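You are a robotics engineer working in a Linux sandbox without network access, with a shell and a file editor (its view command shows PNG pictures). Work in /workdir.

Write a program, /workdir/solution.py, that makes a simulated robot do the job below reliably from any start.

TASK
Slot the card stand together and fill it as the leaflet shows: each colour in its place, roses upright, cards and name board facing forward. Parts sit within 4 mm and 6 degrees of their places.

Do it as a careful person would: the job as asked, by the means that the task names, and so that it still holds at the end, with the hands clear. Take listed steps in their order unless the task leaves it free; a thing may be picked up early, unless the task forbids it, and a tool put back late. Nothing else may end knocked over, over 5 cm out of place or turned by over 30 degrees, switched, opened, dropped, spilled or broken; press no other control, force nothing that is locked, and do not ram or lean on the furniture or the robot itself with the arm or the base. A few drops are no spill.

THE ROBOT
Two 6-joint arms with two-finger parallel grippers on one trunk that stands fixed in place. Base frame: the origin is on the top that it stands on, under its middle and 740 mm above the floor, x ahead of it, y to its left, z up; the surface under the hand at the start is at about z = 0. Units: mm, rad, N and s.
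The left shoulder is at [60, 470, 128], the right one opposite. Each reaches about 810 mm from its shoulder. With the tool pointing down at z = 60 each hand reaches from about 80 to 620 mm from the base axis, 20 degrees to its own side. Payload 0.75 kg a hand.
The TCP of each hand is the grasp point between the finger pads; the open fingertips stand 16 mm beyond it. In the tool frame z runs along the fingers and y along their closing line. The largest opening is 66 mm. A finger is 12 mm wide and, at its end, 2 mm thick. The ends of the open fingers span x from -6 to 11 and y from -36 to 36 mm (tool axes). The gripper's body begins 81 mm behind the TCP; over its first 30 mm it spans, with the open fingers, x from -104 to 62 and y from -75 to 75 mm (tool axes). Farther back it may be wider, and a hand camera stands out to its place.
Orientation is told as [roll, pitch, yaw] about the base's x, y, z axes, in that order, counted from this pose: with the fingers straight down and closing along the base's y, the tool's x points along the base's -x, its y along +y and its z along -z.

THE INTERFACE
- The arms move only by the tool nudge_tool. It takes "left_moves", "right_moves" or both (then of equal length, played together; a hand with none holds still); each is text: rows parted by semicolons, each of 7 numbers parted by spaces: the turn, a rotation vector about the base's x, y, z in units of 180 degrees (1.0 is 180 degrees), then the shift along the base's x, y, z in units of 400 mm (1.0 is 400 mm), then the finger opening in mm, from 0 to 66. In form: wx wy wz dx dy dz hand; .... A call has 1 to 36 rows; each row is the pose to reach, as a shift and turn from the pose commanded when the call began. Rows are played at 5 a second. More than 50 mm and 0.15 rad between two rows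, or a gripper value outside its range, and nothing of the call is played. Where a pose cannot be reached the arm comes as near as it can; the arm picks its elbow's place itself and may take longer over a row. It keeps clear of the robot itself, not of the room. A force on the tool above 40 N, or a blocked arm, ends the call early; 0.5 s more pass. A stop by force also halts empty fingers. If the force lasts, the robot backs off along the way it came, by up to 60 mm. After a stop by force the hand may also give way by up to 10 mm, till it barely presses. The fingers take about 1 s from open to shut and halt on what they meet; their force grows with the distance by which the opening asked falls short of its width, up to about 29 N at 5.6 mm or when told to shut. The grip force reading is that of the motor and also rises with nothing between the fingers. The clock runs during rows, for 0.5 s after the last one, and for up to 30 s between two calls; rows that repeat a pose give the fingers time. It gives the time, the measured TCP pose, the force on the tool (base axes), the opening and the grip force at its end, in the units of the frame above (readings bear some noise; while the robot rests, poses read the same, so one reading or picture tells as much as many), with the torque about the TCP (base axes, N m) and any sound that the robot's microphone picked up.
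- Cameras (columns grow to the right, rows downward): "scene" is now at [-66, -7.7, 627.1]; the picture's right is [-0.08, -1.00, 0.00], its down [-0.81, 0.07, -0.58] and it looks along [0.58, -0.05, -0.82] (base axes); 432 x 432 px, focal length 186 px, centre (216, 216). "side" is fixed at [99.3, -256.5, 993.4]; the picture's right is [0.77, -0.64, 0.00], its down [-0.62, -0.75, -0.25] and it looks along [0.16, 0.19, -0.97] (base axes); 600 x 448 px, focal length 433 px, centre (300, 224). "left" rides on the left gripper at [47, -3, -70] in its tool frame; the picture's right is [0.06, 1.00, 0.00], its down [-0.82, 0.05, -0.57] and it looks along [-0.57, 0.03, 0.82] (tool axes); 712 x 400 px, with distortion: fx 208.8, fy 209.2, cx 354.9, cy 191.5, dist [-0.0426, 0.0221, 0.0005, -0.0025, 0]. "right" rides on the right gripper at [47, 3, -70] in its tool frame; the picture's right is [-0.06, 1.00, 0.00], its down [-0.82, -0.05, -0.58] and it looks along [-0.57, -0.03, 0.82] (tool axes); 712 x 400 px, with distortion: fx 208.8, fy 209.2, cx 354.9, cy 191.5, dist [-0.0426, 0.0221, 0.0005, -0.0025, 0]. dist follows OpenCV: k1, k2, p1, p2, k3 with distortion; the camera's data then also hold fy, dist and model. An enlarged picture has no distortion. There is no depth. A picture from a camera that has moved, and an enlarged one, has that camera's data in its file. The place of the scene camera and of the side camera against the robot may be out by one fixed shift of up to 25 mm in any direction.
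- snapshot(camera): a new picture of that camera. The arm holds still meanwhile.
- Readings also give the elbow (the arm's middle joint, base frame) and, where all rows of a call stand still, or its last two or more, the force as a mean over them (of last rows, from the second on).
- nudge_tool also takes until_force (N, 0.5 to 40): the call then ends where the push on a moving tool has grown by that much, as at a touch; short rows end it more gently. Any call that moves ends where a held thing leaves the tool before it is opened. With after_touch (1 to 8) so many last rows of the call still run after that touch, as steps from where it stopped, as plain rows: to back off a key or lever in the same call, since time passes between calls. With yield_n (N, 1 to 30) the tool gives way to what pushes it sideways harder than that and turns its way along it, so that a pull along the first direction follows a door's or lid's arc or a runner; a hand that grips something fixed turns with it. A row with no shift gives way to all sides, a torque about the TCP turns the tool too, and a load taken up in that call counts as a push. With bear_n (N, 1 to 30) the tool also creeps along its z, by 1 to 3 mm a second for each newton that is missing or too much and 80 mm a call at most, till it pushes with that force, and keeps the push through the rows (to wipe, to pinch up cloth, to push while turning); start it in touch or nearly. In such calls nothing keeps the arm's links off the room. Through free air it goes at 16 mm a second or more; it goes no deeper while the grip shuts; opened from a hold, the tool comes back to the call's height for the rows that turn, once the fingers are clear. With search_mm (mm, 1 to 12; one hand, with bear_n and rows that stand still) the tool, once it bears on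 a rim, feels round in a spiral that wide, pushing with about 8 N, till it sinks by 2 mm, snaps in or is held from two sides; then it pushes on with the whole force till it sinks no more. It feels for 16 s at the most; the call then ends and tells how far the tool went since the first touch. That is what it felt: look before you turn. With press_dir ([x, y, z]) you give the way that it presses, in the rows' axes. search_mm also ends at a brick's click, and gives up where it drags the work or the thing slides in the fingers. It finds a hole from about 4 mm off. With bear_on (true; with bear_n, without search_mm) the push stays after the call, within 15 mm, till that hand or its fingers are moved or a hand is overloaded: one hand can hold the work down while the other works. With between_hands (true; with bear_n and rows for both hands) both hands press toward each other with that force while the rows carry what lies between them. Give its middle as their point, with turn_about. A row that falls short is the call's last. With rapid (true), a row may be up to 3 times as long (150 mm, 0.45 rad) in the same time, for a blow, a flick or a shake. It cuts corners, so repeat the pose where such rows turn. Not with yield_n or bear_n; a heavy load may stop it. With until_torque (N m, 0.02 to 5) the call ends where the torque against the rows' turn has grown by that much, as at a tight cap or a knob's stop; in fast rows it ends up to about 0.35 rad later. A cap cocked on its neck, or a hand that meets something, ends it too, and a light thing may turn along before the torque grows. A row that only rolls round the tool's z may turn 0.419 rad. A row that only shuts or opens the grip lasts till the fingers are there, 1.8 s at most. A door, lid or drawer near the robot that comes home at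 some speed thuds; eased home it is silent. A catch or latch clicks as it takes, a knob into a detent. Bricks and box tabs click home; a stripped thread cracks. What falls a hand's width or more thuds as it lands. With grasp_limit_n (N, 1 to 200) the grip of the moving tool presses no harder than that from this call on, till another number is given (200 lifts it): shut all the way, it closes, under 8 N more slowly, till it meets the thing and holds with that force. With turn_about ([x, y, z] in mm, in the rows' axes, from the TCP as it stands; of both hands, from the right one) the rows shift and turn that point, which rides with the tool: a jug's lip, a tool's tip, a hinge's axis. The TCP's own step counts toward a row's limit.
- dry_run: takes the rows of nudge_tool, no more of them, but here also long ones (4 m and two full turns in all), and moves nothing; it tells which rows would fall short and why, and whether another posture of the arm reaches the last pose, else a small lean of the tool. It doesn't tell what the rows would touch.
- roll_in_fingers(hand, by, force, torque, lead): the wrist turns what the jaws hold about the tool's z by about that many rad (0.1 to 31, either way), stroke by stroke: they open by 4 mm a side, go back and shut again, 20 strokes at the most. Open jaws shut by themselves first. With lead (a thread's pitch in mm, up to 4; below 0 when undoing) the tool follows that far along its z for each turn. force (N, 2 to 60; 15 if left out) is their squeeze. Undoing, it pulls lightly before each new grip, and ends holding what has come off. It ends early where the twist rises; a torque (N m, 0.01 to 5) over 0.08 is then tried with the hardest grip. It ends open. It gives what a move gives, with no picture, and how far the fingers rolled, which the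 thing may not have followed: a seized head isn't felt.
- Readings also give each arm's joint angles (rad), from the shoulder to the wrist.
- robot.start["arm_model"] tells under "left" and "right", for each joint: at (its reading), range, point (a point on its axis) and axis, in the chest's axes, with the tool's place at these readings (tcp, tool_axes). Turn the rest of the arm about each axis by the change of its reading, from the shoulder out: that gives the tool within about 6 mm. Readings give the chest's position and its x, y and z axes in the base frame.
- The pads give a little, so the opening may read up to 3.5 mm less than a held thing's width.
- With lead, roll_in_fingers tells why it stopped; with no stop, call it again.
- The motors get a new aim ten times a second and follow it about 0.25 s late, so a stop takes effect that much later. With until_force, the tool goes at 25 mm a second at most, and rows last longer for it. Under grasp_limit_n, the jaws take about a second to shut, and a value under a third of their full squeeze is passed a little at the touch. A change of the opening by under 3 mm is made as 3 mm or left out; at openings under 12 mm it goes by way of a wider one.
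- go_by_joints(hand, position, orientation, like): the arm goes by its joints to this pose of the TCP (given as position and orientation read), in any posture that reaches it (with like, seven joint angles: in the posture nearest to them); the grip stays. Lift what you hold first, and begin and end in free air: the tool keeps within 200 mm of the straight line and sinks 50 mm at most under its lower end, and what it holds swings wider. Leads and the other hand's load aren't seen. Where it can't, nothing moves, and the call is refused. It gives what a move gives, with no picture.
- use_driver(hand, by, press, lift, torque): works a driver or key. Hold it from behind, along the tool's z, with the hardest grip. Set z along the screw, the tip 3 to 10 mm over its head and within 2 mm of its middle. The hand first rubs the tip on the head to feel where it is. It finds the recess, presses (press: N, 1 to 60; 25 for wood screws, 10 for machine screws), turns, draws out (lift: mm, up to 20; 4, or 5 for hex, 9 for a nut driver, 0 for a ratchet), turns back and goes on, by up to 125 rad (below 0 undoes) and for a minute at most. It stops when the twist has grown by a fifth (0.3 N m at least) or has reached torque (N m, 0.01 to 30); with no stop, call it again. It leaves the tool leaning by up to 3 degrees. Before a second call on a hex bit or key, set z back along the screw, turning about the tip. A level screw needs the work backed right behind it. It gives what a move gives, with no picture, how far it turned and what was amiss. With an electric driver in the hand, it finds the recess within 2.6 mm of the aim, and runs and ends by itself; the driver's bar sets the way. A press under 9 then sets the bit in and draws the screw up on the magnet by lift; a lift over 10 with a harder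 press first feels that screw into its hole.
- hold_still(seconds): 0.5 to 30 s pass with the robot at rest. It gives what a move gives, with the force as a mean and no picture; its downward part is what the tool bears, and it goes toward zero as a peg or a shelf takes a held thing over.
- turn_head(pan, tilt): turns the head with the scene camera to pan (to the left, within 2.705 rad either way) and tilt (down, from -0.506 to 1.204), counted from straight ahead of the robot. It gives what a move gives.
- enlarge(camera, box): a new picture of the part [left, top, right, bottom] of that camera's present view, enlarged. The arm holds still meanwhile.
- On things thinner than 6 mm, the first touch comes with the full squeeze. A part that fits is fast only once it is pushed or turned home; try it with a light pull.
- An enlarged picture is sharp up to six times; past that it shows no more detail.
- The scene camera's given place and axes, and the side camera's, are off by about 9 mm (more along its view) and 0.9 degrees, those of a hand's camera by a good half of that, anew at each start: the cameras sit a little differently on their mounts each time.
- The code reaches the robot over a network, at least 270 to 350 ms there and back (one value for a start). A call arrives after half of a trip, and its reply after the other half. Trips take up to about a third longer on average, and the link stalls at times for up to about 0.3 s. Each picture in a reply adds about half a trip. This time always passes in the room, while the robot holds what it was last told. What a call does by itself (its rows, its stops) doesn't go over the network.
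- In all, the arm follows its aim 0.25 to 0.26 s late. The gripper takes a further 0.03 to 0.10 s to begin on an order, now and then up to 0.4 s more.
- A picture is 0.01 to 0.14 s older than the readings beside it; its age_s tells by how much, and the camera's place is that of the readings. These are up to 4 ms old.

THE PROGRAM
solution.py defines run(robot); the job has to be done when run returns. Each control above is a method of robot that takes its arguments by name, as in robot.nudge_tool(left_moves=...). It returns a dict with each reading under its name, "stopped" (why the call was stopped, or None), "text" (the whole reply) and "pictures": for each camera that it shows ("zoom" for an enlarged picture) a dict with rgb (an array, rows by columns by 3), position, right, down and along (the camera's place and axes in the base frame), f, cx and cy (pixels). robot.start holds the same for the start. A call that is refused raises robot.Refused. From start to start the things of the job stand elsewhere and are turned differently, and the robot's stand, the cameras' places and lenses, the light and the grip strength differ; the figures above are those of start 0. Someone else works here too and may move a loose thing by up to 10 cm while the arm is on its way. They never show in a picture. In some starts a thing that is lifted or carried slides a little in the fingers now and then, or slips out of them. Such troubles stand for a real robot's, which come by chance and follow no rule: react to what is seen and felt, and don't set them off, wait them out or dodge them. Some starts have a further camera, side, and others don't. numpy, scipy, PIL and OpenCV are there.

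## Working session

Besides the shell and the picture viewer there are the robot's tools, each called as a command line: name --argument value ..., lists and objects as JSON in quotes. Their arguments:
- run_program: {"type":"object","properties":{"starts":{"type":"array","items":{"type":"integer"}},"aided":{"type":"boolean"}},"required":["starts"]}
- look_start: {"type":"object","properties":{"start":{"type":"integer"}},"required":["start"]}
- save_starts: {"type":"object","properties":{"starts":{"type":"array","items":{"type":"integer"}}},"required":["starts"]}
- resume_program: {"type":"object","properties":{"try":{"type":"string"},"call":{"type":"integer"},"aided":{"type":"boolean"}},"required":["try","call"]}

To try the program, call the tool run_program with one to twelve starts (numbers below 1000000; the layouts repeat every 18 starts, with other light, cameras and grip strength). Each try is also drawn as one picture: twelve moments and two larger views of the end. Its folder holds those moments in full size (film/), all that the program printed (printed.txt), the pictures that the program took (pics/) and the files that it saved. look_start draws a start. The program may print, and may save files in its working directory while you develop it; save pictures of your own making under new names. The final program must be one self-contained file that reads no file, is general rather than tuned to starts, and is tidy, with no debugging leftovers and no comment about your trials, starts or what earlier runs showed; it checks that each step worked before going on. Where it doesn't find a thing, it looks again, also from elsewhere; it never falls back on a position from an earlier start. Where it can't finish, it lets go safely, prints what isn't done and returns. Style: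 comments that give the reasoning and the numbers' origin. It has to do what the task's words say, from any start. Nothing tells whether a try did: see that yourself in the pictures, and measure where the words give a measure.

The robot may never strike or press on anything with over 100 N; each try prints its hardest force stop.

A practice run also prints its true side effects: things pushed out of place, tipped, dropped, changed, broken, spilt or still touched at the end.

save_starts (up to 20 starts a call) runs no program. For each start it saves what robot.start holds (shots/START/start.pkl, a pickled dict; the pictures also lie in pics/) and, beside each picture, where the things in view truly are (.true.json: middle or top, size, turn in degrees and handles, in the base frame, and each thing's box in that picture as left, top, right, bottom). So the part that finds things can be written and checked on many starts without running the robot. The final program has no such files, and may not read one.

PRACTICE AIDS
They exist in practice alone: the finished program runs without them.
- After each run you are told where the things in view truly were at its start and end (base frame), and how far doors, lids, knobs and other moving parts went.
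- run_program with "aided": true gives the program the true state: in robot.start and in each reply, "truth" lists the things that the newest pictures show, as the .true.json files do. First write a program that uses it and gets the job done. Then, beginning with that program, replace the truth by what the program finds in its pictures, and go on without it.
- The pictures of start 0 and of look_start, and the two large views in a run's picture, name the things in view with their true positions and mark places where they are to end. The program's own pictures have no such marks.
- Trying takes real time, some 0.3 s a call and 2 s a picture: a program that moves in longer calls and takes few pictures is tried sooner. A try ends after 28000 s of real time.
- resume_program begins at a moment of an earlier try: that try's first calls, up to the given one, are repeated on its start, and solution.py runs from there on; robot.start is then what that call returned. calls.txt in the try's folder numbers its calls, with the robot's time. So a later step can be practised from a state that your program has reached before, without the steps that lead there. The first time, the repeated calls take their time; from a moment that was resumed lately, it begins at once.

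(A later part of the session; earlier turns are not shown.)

```bash
cd /workdir/dev; cat p4_arm.py
```

```text
# ----------------------------------------------------------------------------
# Arms. Link lengths are those of robot.start["arm_model"]. The readings are off by
# fixed errors (of the arm's mount and of each joint's zero), which the fit learns.
# ----------------------------------------------------------------------------

SHOULDER = np.array([60.0, 470, 128])
# For each joint: the step to it from the one before, and its axis.
JOINTS = [((0, 0, 0), 2), ((0, 0, 0), 1), ((60, 0, 300), 1), ((0, 0, 0), 2), ((0, 0, 300), 1), ((0, 0, 0), 2)]
UPPER, LOWER, WRIST = np.hypot(60, 300), 300.0, 200.0
ZERO_DOUBT = (1.6, 0.6, 0.6, 3.5, 2.0, 2.2)     # degrees; the wrist is off by most
# Within the joints' ranges, and clear of a straight elbow or wrist.
JOINT_LOW = np.array([-2.6, -1.5, 0.33, -1.9, 0.25, -3.0])
JOINT_HIGH = np.array([2.6, 1.17, 2.85, 1.9, 2.15, 3.0])
DOWN = np.diag([-1.0, 1, -1])       # the tool's axes at roll = pitch = yaw = 0
# Friction holds a joint this far (rad) behind its command, whichever way it goes.
DEAD_BAND = np.array([3, 11, 6, 4, 5, 4]) / 1000
LEVERS = np.array([500, 500, 400, 200, 250, 120])   # mm that the hand or its load goes for a radian


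def link_poses(angles):
    """Each joint's pose against the one before; angles may be a stack of postures."""
    angles = np.asarray(angles, float)
    links = np.zeros(angles.shape + (4, 4)) + np.eye(4)
    for joint, (step, axis) in enumerate(JOINTS):
        i, j = (axis + 1) % 3, (axis + 2) % 3
        link = links[..., joint, :, :]
        link[..., i, i] = link[..., j, j] = np.cos(angles[..., joint])
        link[..., j, i] = np.sin(angles[..., joint])
        link[..., i, j] = -link[..., j, i]
        link[..., :3, 3] = step
    return links


def chain_poses(mount, angles):
    """Poses of the six links and of the tool."""
    links = np.moveaxis(link_poses(angles), -3, 0)
    return list(itertools.accumulate([mount, *links, pose((0, 0, WRIST))], np.matmul))[1:]


def joint_angles(mount, tools):
    """The elbow-up posture for each tool pose; out of reach, the elbow comes out straight."""
    local = inv(mount) @ tools
    wrist = local[..., :3, 3] - WRIST * local[..., :3, 2]
    far = np.linalg.norm(wrist, axis=-1)
    lean = np.arctan2(np.hypot(wrist[..., 0], wrist[..., 1]), wrist[..., 2])
    at_shoulder, at_wrist = (np.arccos(np.clip((a * a + far ** 2 - b * b) / (2 * a * far), -1, 1))
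                             for a, b in ((UPPER, LOWER), (LOWER, UPPER)))
    angles = np.zeros(far.shape + (6,))
    angles[..., 0] = np.arctan2(wrist[..., 1], wrist[..., 0])
    angles[..., 1] = lean - at_shoulder - np.arctan2(60, 300)
    angles[..., 2] = lean + at_wrist - angles[..., 1]
    rest = np.swapaxes(chain_poses(np.eye(4), angles)[2][..., :3, :3], -1, -2) @ local[..., :3, :3]
    angles[..., 3] = np.arctan2(rest[..., 1, 2], rest[..., 0, 2])
    angles[..., 4] = np.arccos(np.clip(rest[..., 2, 2], -1, 1))
    angles[..., 5] = np.arctan2(rest[..., 2, 1], -rest[..., 2, 0])
    return angles


def slack(angles):
    """How far (rad) a posture is inside the limits."""
    return np.minimum(angles - JOINT_LOW, JOINT_HIGH - angles).min(-1)


def camera_pose(picture):
    axes = Rotation.from_matrix(np.c_[picture["right"], picture["down"], picture["along"]]).as_matrix()
    return pose(picture["position"], axes)


class Stopped(Exception):
    """A move was cut short by a force on the tool."""


class Arm:
    def __init__(self, model, name, start):
        self.model, self.name = model, name
        self.side = 1 if name == "left" else -1
        self.shoulder = pose(SHOULDER * [1, self.side, 1])
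        self.mount = parent = model.add(Frame("mount", None, self.shoulder), spread(2.5, (0.4, 0.4, 0.8)))
        self.links, self.zeros = [], []
        for (_, axis), doubt in zip(JOINTS, ZERO_DOUBT):
            self.links.append(model.add(Frame("link", parent, np.eye(4))))
            parent = model.add(Frame("zero", self.links[-1], np.eye(4)), spread(0, doubt), free=[3 + axis])
            self.zeros.append(parent)
        flange = model.add(Frame("flange", parent, pose((0, 0, WRIST))))
        self.hand = model.add(Frame("hand", flange, np.eye(4)), self.WOBBLE)
        self.aim = self.tool_reading(start)
        self.lens = inv(self.aim) @ camera_pose(start["pictures"][name])
        self.camera = model.add(Frame(name, self.hand, self.lens), spread(4, 0.5))
        self.fingers = [model.add(Frame("finger", self.hand, np.eye(4), FINGERS[side])) for side in (1, -1)]
        for finger, side in zip(self.fingers, (1, -1)):
            model.add(Frame("root", finger, np.eye(4), FINGER_ROOTS[side]))
        for parent, shape in ((self.hand, PALM), (self.zeros[3], FOREARM), (self.zeros[1], UPPER_ARM)):
            model.add(Frame("arm", parent, np.eye(4), shape))
        self.angles = joint_angles(self.shoulder, self.aim)
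        # The rows count from the commanded pose, which no reading tells: it is kept here.
        self.aim[:3, :3] = DOWN
        self.wanted = self.angles           # the posture that the last command was to give
        self.way = np.zeros(6)              # the way in which each joint went last
        self.sag = np.zeros(6)              # by how much the command has to make up for gravity
        self.opening = WIDEST
        self.held = None
        self.read(start)

    WOBBLE = spread(0.35, 0.08)     # what the fixed errors leave unexplained

    def tool_reading(self, reply):
        axes = Rotation.from_euler("xyz", reply[self.name + "_orientation"]).as_matrix()
        return pose(reply[self.name + "_position"], axes @ DOWN)

    def set_tool(self, reading):
        before = chain_poses(self.shoulder, self.angles)[-1]
        moved = np.linalg.norm(twist(inv(before) @ reading) * [1, 1, 1, 200, 200, 200])
        self.model.fade(self.hand, np.exp(-(moved + 1) / 150), self.WOBBLE)
        self.angles = joint_angles(self.shoulder, reading)
        self.set_links(self.angles)

    def set_links(self, angles):
        for link, local in zip(self.links, link_poses(angles)):
            link.local = local

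    def read(self, reply):
        self.set_tool(self.tool_reading(reply))
        self.width = reply[self.name + "_width"]
        self.force = np.array(reply[self.name + "_force"], float)
        for finger, side in zip(self.fingers, (1, -1)):
            finger.local = pose((0, side * self.width / 2, 0))

    @property
    def zero_errors(self):
        return np.array([turn_vector(zero.local)[axis] for zero, (_, axis) in zip(self.zeros, JOINTS)])

    def posture(self, tools):
        """The joint readings at which the tool truly has these poses."""
        return joint_angles(self.mount.world, tools @ inv(self.hand.local)) - self.zero_errors

    def chain(self, angles):
        """Where the links and the tool truly are at these joint readings."""
        poses = chain_poses(self.mount.world, angles + self.zero_errors)
        return poses[:-1] + [poses[-1] @ self.hand.local]

    def command(self, angles, may_turn=True):
        """The pose to ask for so that the joints go on to these readings."""
        step = angles - self.wanted
        self.way = np.where(may_turn & (abs(step) > 3e-4), np.sign(step), self.way)
        self.wanted = angles
        return chain_poses(self.shoulder, angles + self.sag + self.way * DEAD_BAND)[-1]

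    def learn_sag(self, share):
        """After a move through free air, what the joints fall short by is put down to gravity."""
        self.sag = np.clip(self.sag + share * (self.wanted - self.angles), -0.06, 0.06)

    def rows(self, aims):
        """The text for nudge_tool that leads through these commanded poses."""
        steps = [np.r_[turn_vector(aim[:3, :3] @ self.aim[:3, :3].T) / np.pi, (aim - self.aim)[:3, 3] / 400]
                 for aim in aims]
        return ";".join(" ".join(f"{value:.6f}" for value in step) + f" {self.opening:.1f}" for step in steps)

    def bulk(self, postures, width, load=None):
        """The pieces of forearm, hand and load at each posture."""
        poses = self.chain(postures)
        hand = hand_pieces(width) if load is None else np.r_[hand_pieces(width), load]
        return np.concatenate([carried(poses[3], FOREARM.solid), carried(poses[-1], hand)], 1)

    @property
    def load(self):
        return None if self.held is None else apply(self.held.local, self.held.shape.solid)


def spaced(first, last, step, turn_step):
    """Poses from after the first to the last, in even steps of at most this size."""
    way = twist(inv(first) @ last)
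    count = int(np.ceil(max(np.linalg.norm(way[:3]) / step, np.linalg.norm(way[3:]) / turn_step, 1e-6)))
    return [between(first, last, (k + 1) / count) for k in range(count)]


class Cell:
    """The robot with its cameras, and the model that is kept in step with it."""

    def __init__(self, robot):
        self.robot, self.model = robot, Model()
        start = robot.start
        self.left, self.right = self.arms = [Arm(self.model, name, start) for name in ("left", "right")]
        self.scene = self.model.add(Frame("scene", None, camera_pose(start["pictures"]["scene"])),
                                    spread((13, 13, 20), 0.8))
        self.lenses = {camera: View(start["pictures"][camera.name], camera)
                       for camera in (self.scene, self.left.camera, self.right.camera)}
        self.gains = {camera: view.gain() for camera, view in self.lenses.items()}

    def other(self, arm):
        return self.arms[arm is self.left]

    def play(self, arm, aims):
        """Send commanded poses, with rows put in between where they are far apart."""
        aims = [step for before, aim in zip([arm.aim] + aims, aims) for step in spaced(before, aim, 45, 0.14)]
        # 20 rows turn by less than half a turn, so the rotation vectors never wrap.
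        for first in range(0, len(aims), 20):
            batch = aims[first:first + 20]
            reply = self.robot.nudge_tool(**{arm.name + "_moves": arm.rows(batch)})
            arm.aim = batch[-1]
            for each in self.arms:
                each.read(reply)
            if reply["stopped"]:
                say('STOPPED', reply['text'])  #DEV
                arm.wanted, arm.way = arm.angles, np.zeros(6)
                arm.aim = arm.command(arm.angles)
                raise Stopped(reply["stopped"])

    def follow(self, arm, postures, may_turn=True):
        self.play(arm, [arm.command(angles, may_turn) for angles in postures])

    def travel(self, arm, path):
        """Go from posture to posture, easing in and out so that the soft joints keep to the way."""
        postures = []
        for first, last in zip(path, path[1:]):
            count = int(np.linalg.norm((last - first) * LEVERS) / 30) + 3
            postures += [first + (last - first) * (1 - np.cos(np.pi * (k + 1) / count)) / 2 for k in range(count)]
        self.follow(arm, postures)
        arm.learn_sag(0.8)

    def line(self, arm, goal, step=12, may_turn=True):
        """Move the tool straight to a true pose."""
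        self.follow(arm, arm.posture(np.array(spaced(arm.chain(arm.wanted)[-1], goal, step, 0.1))), may_turn)

    def slide(self, arm, shift, step=12, may_turn=True):
        """Shift the tool from where it was last sent."""
        self.line(arm, shifted(arm.chain(arm.wanted)[-1], shift), step, may_turn)

    def grip(self, arm, opening):
        arm.opening = opening
        self.play(arm, [arm.aim] * 2)

    def dip(self, arm, back, goal, onward):
        """Draw back to one posture, then come in to the goal with each joint going the way in
        which it is to go on. Coming in the same way each time leaves the joints' friction in
        the same state, so what is missed once can be made up for the next time. Joints that
        would hardly move, or the wrong way, are drawn back further and come in early."""
        way = np.where(onward - goal < -1e-3, -1, 1)
        run_up = np.maximum(way * (goal - back), 0)
        rests = np.array([1, 0.77, 0.55, 0.32, 0.18, 0.09, 0])[:, None]
        way_in = goal - way * (rests * run_up + np.maximum(2 * rests - 1, 0) * np.maximum(DEAD_BAND - run_up, 0))
        self.follow(arm, [*np.linspace(arm.wanted, way_in[0], 4)[1:], *way_in])

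    def settle(self, arm, tools, points, tolerance, tries=5):
        """Dip until points of the tool are near enough (mm) to their goals. The three poses of
        the tool are those that the dip comes from, ends at, and is to go on to."""
        back, goal, _ = tools
        line = unit((goal - back)[:3, 3])
        for count in range(tries):
            self.dip(arm, *arm.posture(np.array(tools)))
            misses = apply(goal, points) - apply(arm.hand.world, points)
            along = misses @ line
            across = np.linalg.norm(misses - np.outer(along, line), axis=1).max()
            say('  dip across %.2f' % across, 'along', along, 'joints', (arm.wanted - arm.angles) * 1000, 'way', arm.way.astype(int), 'sag', arm.sag * 1000)  #DEV
            # The joints stick and slip, so a dip ends anywhere within 2 mm along its line.
            excess = max(across / tolerance, abs(along).max() / 2.2)
            if excess < 1 + 0.15 * count or count == tries - 1:
                return
            arm.learn_sag(0.9 if across > 2 or abs(along).max() > 4 else 0.5)

    def picture(self, camera, points=None):
        """An enlarged picture that shows these points, or else the whole view."""
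        lens = self.lenses[camera]
        corner, size = (np.zeros(2), lens.size) if points is None else lens.window(points)
        reply = self.robot.enlarge(camera=camera.name, box=[int(round(edge)) for edge in (*corner, *corner + size)])
        picture = reply["pictures"]["zoom"]
        for arm in self.arms:
            if camera is arm.camera:
                # The arm creeps between readings; the picture tells where it was by then.
                say('   creep', tw(inv(arm.chain(arm.angles)[-1]) @ arm.chain(joint_angles(arm.shoulder, camera_pose(picture) @ inv(arm.lens)))[-1]), arm.name)  #DEV
                arm.set_tool(camera_pose(picture) @ inv(arm.lens))
        return View(picture, camera, self.gains[camera])
```

```bash
cd /workdir/dev; cat p5_plan.py
```

```text
# ----------------------------------------------------------------------------
# Planning: which hand takes a part where, and how the arms get about
# ----------------------------------------------------------------------------

APPROACH = 70.0     # the hand comes and goes along its fingers over this length
HOVER = 4.0         # a part is lined up this much above its first gate
DIP = 22.0          # longer than the shoulder's dead band


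@dataclass(eq=False)
class Kind:
    """How a kind of part is held: by its two faces, near its top edge."""
    shape: Shape
    thickness: float
    opening: float          # of the fingers as they come; the part's neighbours leave no more room
    holds: list             # places for the fingertips: (mm along the part, height)
    lever: float            # how far (mm) off its centre of gravity a hold counts as poor
    rise: float             # the lift that gets it clear of its slot
    either_way: bool = False
    along: tuple = (1, 0, 0)
    balance: float = 0.0    # where the centre of gravity is, along the part

    def grasps(self):
        """Tool poses in the part's frame, and what speaks against each."""
        tools, costs = [], []
        along, deepest = np.array(self.along, float), min(height for _, height in self.holds)
        for (spot, height), tilt, flip in itertools.product(self.holds, np.arange(-70, 71, 10), (1, -1)):
            upright = np.c_[flip * along, np.cross(-UP, flip * along), -UP]
            tool = pose(spot * along + height * UP, turn(np.cross(UP, along) * tilt * DEG) @ upright)
            tools.append(tool @ pose(-TIP))
            shallow = min(height - deepest, 4) / 8
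            costs.append(((spot - self.balance) / self.lever) ** 2 + (tilt / 40) ** 2 + shallow)
        tools, costs = np.array(tools), np.array(costs)
        free = clearance(carried(tools, PALM.solid), self.shape.solid).min(1) > 8
        return tools[free], costs[free]

    @property
    def feet(self):
        """Two points of the lower edge that tell how well the part is lined up."""
        return np.outer((-1, 1), self.along) * min(self.shape.high @ self.along, PANEL_X)


def top_holds(spots, heights):
    return list(itertools.product(spots, heights))


LONG_SPOTS = (-70, -45, -20, 0, 20, 45, 70)
PANEL_KIND = Kind(PANEL, 6, 26, [(20, 62), (-5, 40), (52, 85), (-35, 22)], 35, 45, along=(0, 1, 0), balance=20)
RAIL_KIND = Kind(RAIL, 6, 22, top_holds(LONG_SPOTS, [26]), 35, 60, either_way=True)
BOARD_KIND = Kind(BOARD, 6, 22, top_holds(LONG_SPOTS, [24]), 35, 60)
LEDGE_KIND = Kind(LEDGE, 26, 44, top_holds(LONG_SPOTS, [21]), 28, 60, either_way=True)
CARD_KIND = Kind(CARD, 3, 24, top_holds((-34, -17, 0, 17, 34), [77, 81]), 60, 45)


class Part(Frame):
    def __init__(self, name, parent, local, kind, colour):
        super().__init__(name, parent, local, kind.shape, colour)
        self.kind = kind


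@dataclass
class Seat:
    """A place in the stand."""
    name: str
    parts: list         # any of these may go there
    supports: list      # what it rests on
    local: np.ndarray   # where it is in the frame of the base
    gates: tuple        # heights above it at which the part catches unless it is lined up
    early: float = 1.0  # the fingers let go this much above it
    lean: float = 0.0   # the part comes in leaning forward by this much
    bias: float = 0.0   # it is aimed this much too far back
    entry: tuple = (0, 0, DIP)      # it comes from here to where it is lined up
    part: Part = None   # what has been put there

    def raised(self, target, height, back=0.0):
        """The pose so high above a target, and so far back along the way in."""
        return shifted(target, UP * height + flat(0, 0, yaw_of(target))[:3, :3] @ unit(np.array(self.entry)) * back)

    @property
    def hover(self):
        return self.gates[0] + HOVER

    def arrival(self, target):
        return self.raised(target, self.hover, np.linalg.norm(self.entry))


@dataclass
class Plan:
    cost: float
    part: Part
    arm: Arm
    grasp: np.ndarray
    slant: float                    # the grasp tips the part over sideways by this much
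    turned: bool                    # whether the part goes into its seat back to front
    regrasp: np.ndarray = None      # the other hand's grasp, where the first cannot reach the seat
    meeting: np.ndarray = None      # the part's pose as it changes hands


class Blocked(Exception):
    """No free way was found."""


HAND_GAP = 14.0     # between the two hands as a part changes hands
SLANT = 6 * DEG     # the blocks' slots let a part tip by 8 degrees; this gains 30 mm of reach
MARGIN = 12.0       # on the way, a hand runs up to about 6 mm off its path
# How much more room each piece of Arm.bulk is given, the less well its size is known.
PADDING = np.array([12, 0, 1, 1, 0, 1, 1, 4, 4, 4, 4])
TABLE_TOP = box(-900, 900, -900, 900, -99, 0)
# The scene camera's pole and head; each arm's foot plate and turret.
TRUNK = [taper((-50, 50, -50, 50), (-95, -25, -30, 30), 0, 540), box(-150, 40, -100, 100, 540, 720),
         *(piece + SHOULDER * [1, side, 0] for side in (1, -1) for piece in
           (box(-95, 95, -95, 95, 0, 25), taper((-65, 65, -65, 65), (-50, 50, -50, 50), 25, 165)))]
# Other jobs' things lie about: low ones anywhere, tall ones beyond the arms' bases.
CLUTTER = [box(-900, 900, -900, 900, -99, 25), box(-900, 900, 650, 900, 0, 250), box(-900, 900, -900, -650, 0, 250),
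           box(440, 900, 470, 900, 0, 270)]


def release_width(kind):
    """Under 12 mm the fingers would open by way of a wider opening anyway."""
    return max(kind.thickness + 6, 12)


def parked(arm):
    """A posture that leaves the table free, for the other arm and for the scene camera."""
    return joint_angles(arm.shoulder, pose((300, 500 * arm.side, 330), DOWN))


def facing_camera(arm, target, heading, elevation, distance):
    """The tool pose at which the hand's camera sees a point just beyond the fingertips.
    Elevation counts from straight down; the wrist hardly rolls."""
    axes = Rotation.from_euler("yz", [10 * DEG - elevation, heading]).as_matrix() @ DOWN
    sight = axes @ [-np.sin(10 * DEG), 0, np.cos(10 * DEG)]
    return pose(target - distance * sight - axes @ arm.lens[:3, 3], axes)


class Planner:
    def __init__(self, cell):
        self.cell = cell
        self.things = []        # frames of all things whose places are known
        self.random = np.random.default_rng(0)

    def obstacles(self, without=None):
        held = [arm.held for arm in self.cell.arms]
        things = [apply(thing.world, thing.shape.solid) for thing in self.things
                  if thing is not without and thing not in held]
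        return np.concatenate([np.array([TABLE_TOP, *TRUNK]), *things])

    def surroundings(self, arm):
        """All that an arm has to pass on its way."""
        other = self.cell.other(arm)
        bulk = other.bulk(other.wanted[None], max(other.width, other.opening), other.load)[0]
        return np.concatenate([self.obstacles(), CLUTTER, bulk])

    @staticmethod
    def room(arm, postures, width, fixed, load=None, most=25.0):
        free = clearance(arm.bulk(postures, width, load), fixed, most + PADDING.max())
        free[:, :len(PADDING)] -= PADDING
        return free.min(1)

    def strain(self, arm, stops, fixed):
        """What speaks against each of a list of courses, inf where it is impossible.
        A course has one pose from each stop: (tool poses, opening of the fingers)."""
        postures = [arm.posture(tools) for tools, _ in stops]
        spare = np.min([slack(angles) for angles in postures], axis=0)
        room = np.where(spare > 0, 9.0, 0)
        for angles, (_, width) in zip(postures, stops):
            left = room > 1
            room[left] = np.minimum(room[left], self.room(arm, angles[left], width, fixed))
        return np.where(room > 1, ((9 - room) / 6) ** 2 + (np.maximum(0.25 - spare, 0) / 0.2) ** 2, np.inf)

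    def taking(self, arm, part, slant):
        kind = part.kind
        tools = part.world @ pose(rotation=slant * np.array(kind.along)) @ kind.grasps[0]
        stops = [(backed(tools, far), kind.opening) for far in (0, APPROACH / 2, APPROACH)]
        stops.append((shifted(tools, UP * kind.rise), kind.thickness))
        return self.strain(arm, stops, self.obstacles(part)) + 4 * (slant != 0)

    def placing(self, arm, part, seat, target, facing):
        kind = part.kind
        tools = seat.raised(target, seat.early) @ facing @ kind.grasps[0]
        stops = [(tools, kind.thickness), (seat.arrival(target) @ facing @ kind.grasps[0], kind.thickness)]
        stops += [(backed(tools, far), release_width(kind)) for far in (20, APPROACH)]
        return self.strain(arm, stops, self.obstacles(part))

    def choose(self, seat, target, parts):
        """The best way to bring one of the parts to a seat: with one hand if that is possible."""
        kind = parts[0].kind
        tools, poor = kind.grasps
        facings = (np.eye(4), HALF_TURN)[:1 + kind.either_way]
        takes = {(arm, part, slant): self.taking(arm, part, slant) + poor
                 for arm in self.cell.arms for part in parts for slant in (0, SLANT, -SLANT)}
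        places = {arm: np.array([self.placing(arm, parts[0], seat, target, facing) for facing in facings])
                  for arm in self.cell.arms}
        plans = []
        for (arm, part, slant), take in takes.items():
            costs = take + places[arm]
            facing, index = np.unravel_index(costs.argmin(), costs.shape)
            plans.append(Plan(costs.min(), part, arm, tools[index], slant, facing == 1))
        best = min(plans, key=lambda plan: plan.cost)
        for (arm, part, slant), take in takes.items():
            if best.cost > 6:
                place = places[self.cell.other(arm)]
                for cost, first, second in self.pairs(kind, take, place.min(0) + poor, best.cost - 3):
                    meeting = self.meeting(arm, part, tools[first], tools[second])
                    if meeting is not None:
                        best = Plan(cost + 3, part, arm, tools[first], slant, place[:, second].argmin() == 1,
                                    tools[second], meeting)
                        break
        if np.isinf(best.cost):
            raise Blocked("no grasp reaches both the part and its place")
        return best

    @staticmethod
    def pairs(kind, give, take, most):
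        """Pairs of grasps that leave room for both hands at once, the best first."""
        tools = kind.grasps[0]
        hand = hand_pieces(kind.opening)
        found = []
        for first in np.argsort(give)[:40]:
            seconds = np.flatnonzero(give[first] + take < most)
            if len(seconds):
                free = clearance(carried(tools[seconds], hand), apply(tools[first], hand), HAND_GAP + 1).min(1)
                found += [(give[first] + take[second], first, second) for second in seconds[free > HAND_GAP]]
        return sorted(found)[:25]

    def meeting(self, giver, part, give, take):
        """A pose in mid-air, as low as may be, at which both hands can hold the part."""
        taker, kind = self.cell.other(giver), part.kind
        centres = np.array(list(itertools.product((140, 210, 280, 350, 420), (-110, 0, 110), (110, 170, 230, 290))))
        roll_axis = np.cross(UP, kind.along)
        rolls = [(yaw, roll) for yaw in np.arange(0, 360, 30) for roll in (-20, 0, 20)]
        poses = np.repeat([pose(rotation=UP * yaw * DEG) @ pose(rotation=roll_axis * roll * DEG)
                           @ pose(-UP * kind.shape.high[2] / 2) for yaw, roll in rolls], len(centres), axis=0)
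        poses[:, :3, 3] += np.tile(centres, (len(rolls), 1))
        costs = poses[:, 2, 3] / 150 + 8 * (1 - poses[:, 2, 2])
        fixed = np.concatenate([self.obstacles(part), CLUTTER])
        courses = [(arm, arm.posture(backed(poses @ grasp, far)))
                   for arm, grasp in ((giver, give), (taker, take)) for far in (0, APPROACH)]
        spare = np.min([slack(postures) for _, postures in courses], axis=0)
        costs += np.where(spare > 0.05, (np.maximum(0.35 - spare, 0) / 0.2) ** 2, np.inf)
        rows = np.argsort(costs)[:min(np.isfinite(costs).sum(), 120)]
        rows = rows[clearance(carried(poses[rows], kind.shape.solid), fixed).min(1) > 25]
        for arm, postures in courses:
            rows = rows[self.room(arm, postures[rows], kind.opening, fixed) > 20]
        for row in rows:
            bulk = giver.bulk(courses[0][1][row][None], kind.opening)[0]
            if self.room(taker, courses[2][1][row][None], kind.opening, bulk)[0] > HAND_GAP - 5:
                return poses[row]
        return None

    def viewpoints(self, arm, centre, distances, room, keep_out=()):
        """The postures, with so much room round them, from which the hand's camera sees a point."""
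        tools = np.array([facing_camera(arm, centre, heading * DEG, elevation * DEG, distance) for distance in distances
                          for elevation in (15, 35, 55, 70) for heading in range(0, 360, 20)])
        postures = arm.posture(tools)
        postures = postures[slack(postures) > 0.1]
        fixed = np.concatenate([self.surroundings(arm), np.reshape(keep_out, (-1, 8, 3))])
        return postures[self.room(arm, postures, WIDEST, fixed, most=room + 1.0) > room]

    def route(self, arm, goal):
        """Postures to go straight between (in joint angles) so as to get to a goal."""
        fixed, load = self.surroundings(arm), arm.load
        width = arm.width if arm.held else max(arm.width, arm.opening)
        ends = np.array([arm.wanted, goal])
        end_room = self.room(arm, ends, width, fixed, load)
        if end_room[1] < 1:
            raise Blocked("the goal is taken")

        def free(postures):
            # Close to the ends there need be no more room than there is at them.
            far = np.linalg.norm((postures[:, None] - ends) * LEVERS, axis=2)
            need = np.clip((end_room - 3 + 0.03 * far).min(1), 0.5, MARGIN)
            return self.room(arm, postures, width, fixed, load) >= need

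        @functools.cache
        def passable(a, b):
            return free(np.linspace(nodes[a], nodes[b], int(lengths[a, b] / 12) + 2)).all()

        nodes = [parked(arm)]
        for tool in arm.chain(ends)[-1]:
            inward = unit((arm.shoulder - tool)[:3, 3] * [1, 1, 0])
            tools = [shifted(tool, UP * rise + inward * pull) for rise in (35, 80, 150) for pull in (0, 60, 140)]
            nodes += list(arm.posture(np.array(tools + [backed(tool, 50), backed(tool, 120)])))
        nodes = np.array(nodes)
        mixes = self.random.random((30, 6))
        nodes = np.r_[nodes, mixes * self.random.choice(nodes, 30) + (1 - mixes) * self.random.choice(nodes, 30)]
        nodes = np.r_[ends, nodes[(slack(nodes) > 0) & free(nodes)]]
        lengths = np.linalg.norm((nodes[:, None] - nodes) * LEVERS, axis=2) + 50
        while True:
            totals, before = dijkstra(lengths, indices=1, return_predecessors=True)
            if np.isinf(totals[0]):
                raise Blocked("no free way")
            path = [0]
            while path[-1] != 1:
                path.append(before[path[-1]])
            closed = next((leg for leg in zip(path, path[1:]) if not passable(*sorted(leg))), None)
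            if closed is None:
                return nodes[path]
            lengths[closed] = lengths[closed[::-1]] = np.inf
```

```bash
cd /workdir/dev; cat p6_find.py
```

```text
# ----------------------------------------------------------------------------
# Finding things: a coarse search of the table by colour, then the fit to edges
# ----------------------------------------------------------------------------

GRID = 4.0      # mm between the places that are tried
YAW_STEP = 4    # degrees; leaves the end of a ledge 4 mm off at most
WORKPLACE = box(-60, 660, -560, 480, 0, 0)      # what either hand can reach
UNSEEN = 0.4    # the likeness of what is hidden
WOODS = (PALE_WOOD, DARK_WOOD)


def unlike(rgb, colour):
    """How far pixels are from a colour as it looks anywhere between shade and full light."""
    shades = tones(rgb)
    return np.sqrt(np.min([((shades - tones(np.array(colour) * light)) ** 2).sum(-1)
                           for light in (0.45, 0.65, 1.0)], axis=0))


def likeness(image, colours):
    """0 to 1: the odds that a pixel shows one of these colours, not the table, paper or something else."""
    rivals = [colour for colour in (tuple(TABLE), PAPER) if colour not in colours]
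    # From light to light, a colour scatters by about 0.05 on this scale.
    odds, others = (np.exp(-(np.min([unlike(image, colour) for colour in palette], axis=0) / 0.09) ** 2 / 2)
                    for palette in (colours, rivals))
    return (odds / (odds + others + 0.08)).astype(np.float32)


def covered(view, pieces):
    """The pixels of a view that show these pieces."""
    mask = np.zeros(view.image.shape[:2], np.uint8)
    for piece in apply(inv(view.camera.world), pieces):
        if piece[:, 2].min() > 10:
            cv2.fillConvexPoly(mask, cv2.convexHull(view.project(piece).round().astype(np.int32)), 1)
    return mask > 0


def probes(bodies, random):
    """In the frame of the first body: points inside each, and pairs of points just beside the
    foot and the top of them all. From any side, one of each pair is seen past the bodies."""
    inside, corners = [], []
    for body in bodies:
        local, sizes = inv(bodies[0].world) @ body.world, np.ptp(body.shape.plain, axis=1).prod(1)
        pieces = random.choice(body.shape.plain, 12 + 36 // len(bodies), p=sizes / sizes.sum())
        inside.append(apply(local, np.einsum("nk,nkd->nd", random.dirichlet([0.3] * 8, len(pieces)), pieces)))
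        corners.extend(apply(local, body.shape.plain))
    low, high = np.min(corners, (0, 1)), np.max(corners, (0, 1))
    # Until the camera's height is known, things may look 6 % larger than they are.
    margin = (5 + 0.03 * (high - low)) * [1, 1, 0]
    low, high = low - margin, high + margin
    beside = []
    for axis, end in itertools.product((0, 1), (low, high)):
        for share in (0.1, 0.37, 0.63, 0.9) if high[1 - axis] - low[1 - axis] > 60 else (0.35, 0.65):
            point = np.where(np.arange(2) == axis, end[:2], (low + share * (high - low))[:2])
            if not (bodies[0].shape is LEAFLET and axis == 1 and end is high):      # it hides what is behind it
                beside.append([(*point, low[2]), (*point, high[2])])
    return inside, np.array(beside)


def likely_poses(views, bodies, palettes, known, region, yaws, count):
    """The places and turns on the table at which a group of bodies, with a palette of colours
    for each, best suits some pictures. The known pieces hide what lies behind them."""
    pad = 60    # cells; the leaflet's probes reach furthest from the origin
    xs, ys = (np.arange(low - pad * GRID, high + pad * GRID, GRID) for low, high in
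              zip(region.min(0)[:2], region.max(0)[:2]))
    table = np.stack([*np.meshgrid(xs, ys, indexing="ij"), np.zeros((len(xs), len(ys)))], -1)
    hidden = [covered(view, known) for view in views]

    @functools.cache
    def maps(palette):
        return [np.where(mask, np.float32(np.nan), likeness(view.image, palette)) for view, mask in zip(views, hidden)]

    @functools.cache
    def level(palette, height):
        seen = np.array([cv2.remap(image, view.pixels(table + UP * height).astype(np.float32), None,
                                   cv2.INTER_LINEAR, borderValue=np.nan) for view, image in zip(views, maps(palette))])
        return ((np.nansum(seen, 0) + 0.01 * UNSEEN) / (np.isfinite(seen).sum(0) + 0.01)).astype(np.float32)

    def under(palette, point):
        i, j = np.round(point[:2] / GRID).astype(int) + pad
        return level(palette, round(point[2] / 8) * 8)[i:len(xs) - 2 * pad + i, j:len(ys) - 2 * pad + j]

    inside, beside = probes(bodies, np.random.default_rng(0))
    bare = (tuple(TABLE),)
    peaks = []
    for yaw in np.arange(*yaws, YAW_STEP) * DEG:
        turned = flat(0, 0, yaw)
        score = sum(under(palette, point) for palette, points in zip(palettes, inside)
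                    for point in apply(turned, points)) / sum(map(len, inside))
        score += 0.6 * sum(np.maximum(under(bare, foot), under(bare, top))
                           for foot, top in apply(turned, beside)) / len(beside)
        tops = np.argwhere(score >= cv2.dilate(score, np.ones((7, 7))))
        tops = tops[np.argsort(-score[tuple(tops.T)])[:count]]
        peaks += [(score[i, j], xs[i + pad], ys[j + pad], yaw) for i, j in tops]
    found = []
    for score, x, y, yaw in sorted(peaks, reverse=True):
        if len(found) < count and all(np.hypot(x - other[0], y - other[1]) > 20 or np.cos(yaw - other[2]) < 0.95
                                      for other in found):
            found.append((x, y, yaw, score))
    return found


AWAY = pose((0, 0, -9000))      # where a thing is kept in the model until it is found
CARD_PALETTE = tuple(CARD_COLOURS.values())


class Finder:
    """The things of the job, and the search for those that stand on the table."""

    def __init__(self, cell):
        self.cell, self.model = cell, cell.model
        self.base = self.add(Frame("base", None, AWAY, BASE, DARK_WOOD))
        blocks = [self.add(Frame(name + " block", None, AWAY, shape, DARK_WOOD)) for name, shape in
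                  (("card", CARD_BLOCK), ("panel", PANEL_BLOCK), ("board", BOARD_BLOCK))]
        # The parts stand in slots with a little play; the cards lean by 3 degrees either way.
        self.panels = [self.add(Part("panel", blocks[1], pose((x, 0, 5)), PANEL_KIND, PALE_WOOD),
                                spread((0.4, 1, 0), (0, 0.5, 0.3))) for x in (-22, 22)]
        self.cards = [self.add(Part("card", blocks[0], pose((x, y, 5)), CARD_KIND, BLACK),
                               spread((1, 0.5, 0), (3, 0, 0.3))) for x in (-54, 54) for y in (-60, 0, 60)]
        self.board, self.rail = (self.add(Part(name, blocks[2], pose((0, y, 5)), kind, colour),
                                          spread((1.5, 0.4, 0), (1, 0, 0.3))) for name, y, kind, colour in
                                 (("name board", -21, BOARD_KIND, TEAL), ("back rail", 21, RAIL_KIND, PALE_WOOD)))
        self.ledges = [self.add(Part("ledge", None, AWAY, LEDGE_KIND, PALE_WOOD)) for _ in range(3)]
        self.leaflet = self.add(Frame("leaflet", None, AWAY, LEAFLET, PAPER))
        # The plainest to see come first: they correct the camera's pose and account for clutter.
        self.roots = [self.base, *blocks, *self.ledges, self.leaflet]

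    def add(self, frame, sigma=spread(0, 0)):
        return self.model.add(frame, sigma)

    def group(self, root):
        """A thing and all that rests on it."""
        return [body for body in self.model.frames if root in body.chain()]

    def palette(self, body):
        if body in self.cards:
            return CARD_PALETTE
        return WOODS if tuple(body.colour) in WOODS else (tuple(body.colour),)

    def locate(self, root, views, region=WORKPLACE):
        """Search a region for a thing that stands on the table; tells whether it was found."""
        model, bodies = self.model, self.group(root)
        lost = model.state()
        known = np.concatenate([apply(body.world, body.shape.solid) for body in model.frames
                                if body.shape is not None and body not in bodies and body.world[2, 3] > -999])
        yaws = (-130, -50) if root is self.leaflet else (0, 360)    # it faces the robot
        if root is self.base or root.shape in (LEDGE, CARD_BLOCK):
            yaws = (0, 180)
        best = (0.0, lost)
        guesses = likely_poses(views, bodies, [self.palette(body) for body in bodies], known, region, yaws, 14)
        for rank, (x, y, yaw, sc) in enumerate(guesses):
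            model.restore(lost)
            model.reset(root, None, flat(x, y, yaw), spread((60, 60, 0), (0, 0, 3)))
            # The place found holds against the cameras, whose own poses may be far more in doubt.
            seeing = [view for view in views if view.inside(view.pixels(root.corners)).any()]
            for view in seeing:
                model.covariance = model.foreseen(view, [root], 40)
            if self.cards[0] in bodies:
                # The edges are told by their colours, and the colours are read between the edges.
                guess = model.state()
                self.read_colours(seeing)
                model.fit(seeing, bodies)
                self.read_colours(seeing)
                model.restore(guess)
            matches = np.array(list(model.fit(seeing, bodies).values()))
            share = matches.prod(1).sum() / (matches[:, 1].sum() + 3)
            say('  try', root.name, int(x), int(y), int(yaw / DEG), round(sc, 2), '->', tw(root.world)[[0, 1, 5]], round(share, 2), int(matches[:, 1].sum()))  #DEV
            best = max(best, (share, model.state()), key=lambda item: item[0])
            if best[0] > (0.7 if rank > 4 else 0.9):
                break
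        model.restore(best[1] if best[0] > 0.6 else lost)
        if self.cards[0] in bodies:
            self.read_colours(views)
        return best[0] > 0.6

    def seen_colours(self, view, body, points):
        """The colours at those points of a body's faces that a view shows."""
        local = apply(inv(view.camera.world) @ body.world, points)
        pixels = view.project(local)
        shown = view.inside(pixels) & (self.model.trace(view, view.rays(pixels))[0] > local[:, 2] - 0.5)
        return view.colours(pixels[:, None])[shown, 0]

    def read_colours(self, views):
        """Give each card its colour, by the band along its top; there is one of each."""
        band = np.mgrid[-40:41:10, -1.5:2:3, 80:89:4].reshape(3, -1).T
        costs = []
        for card in self.cards:
            seen = np.concatenate([self.seen_colours(view, card, band) for view in views])
            costs.append([np.minimum(unlike(seen, colour), 0.3).sum() / (len(seen) + 1) for colour in CARD_PALETTE])
        for card, index in zip(self.cards, linear_sum_assignment(costs)[1]):
            card.name, card.colour = list(CARD_COLOURS)[index], np.array(CARD_PALETTE[index], float)

    def read_print(self, view, part):
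        """Above 0 if this view shows that a card or the board has its print on the side that
        counts as its front, below 0 if it is on the other; the more, the clearer. Backs are plain."""
        to_camera = unit(apply(inv(part.world), view.camera.world[:3, 3]))
        side = np.sign(to_camera[1])
        points = np.mgrid[-20:21:4, 0:1, 36:66:4] if part in self.cards else np.mgrid[-60:61:2, 0:1, 13:24:2]
        seen = self.seen_colours(view, part, points.reshape(3, -1).T + (0, side * part.shape.high[1], 0))
        if abs(to_camera[1]) < 0.25 or len(seen) < 30:
            return 0
        white = (unlike(seen, PAPER) < unlike(seen, part.colour)).mean()
        say('   print', part.name, side, round(to_camera[1], 2), len(seen), white.round(2))  #DEV
        return abs(to_camera[1]) * (-side if white > 0.25 else side)
```

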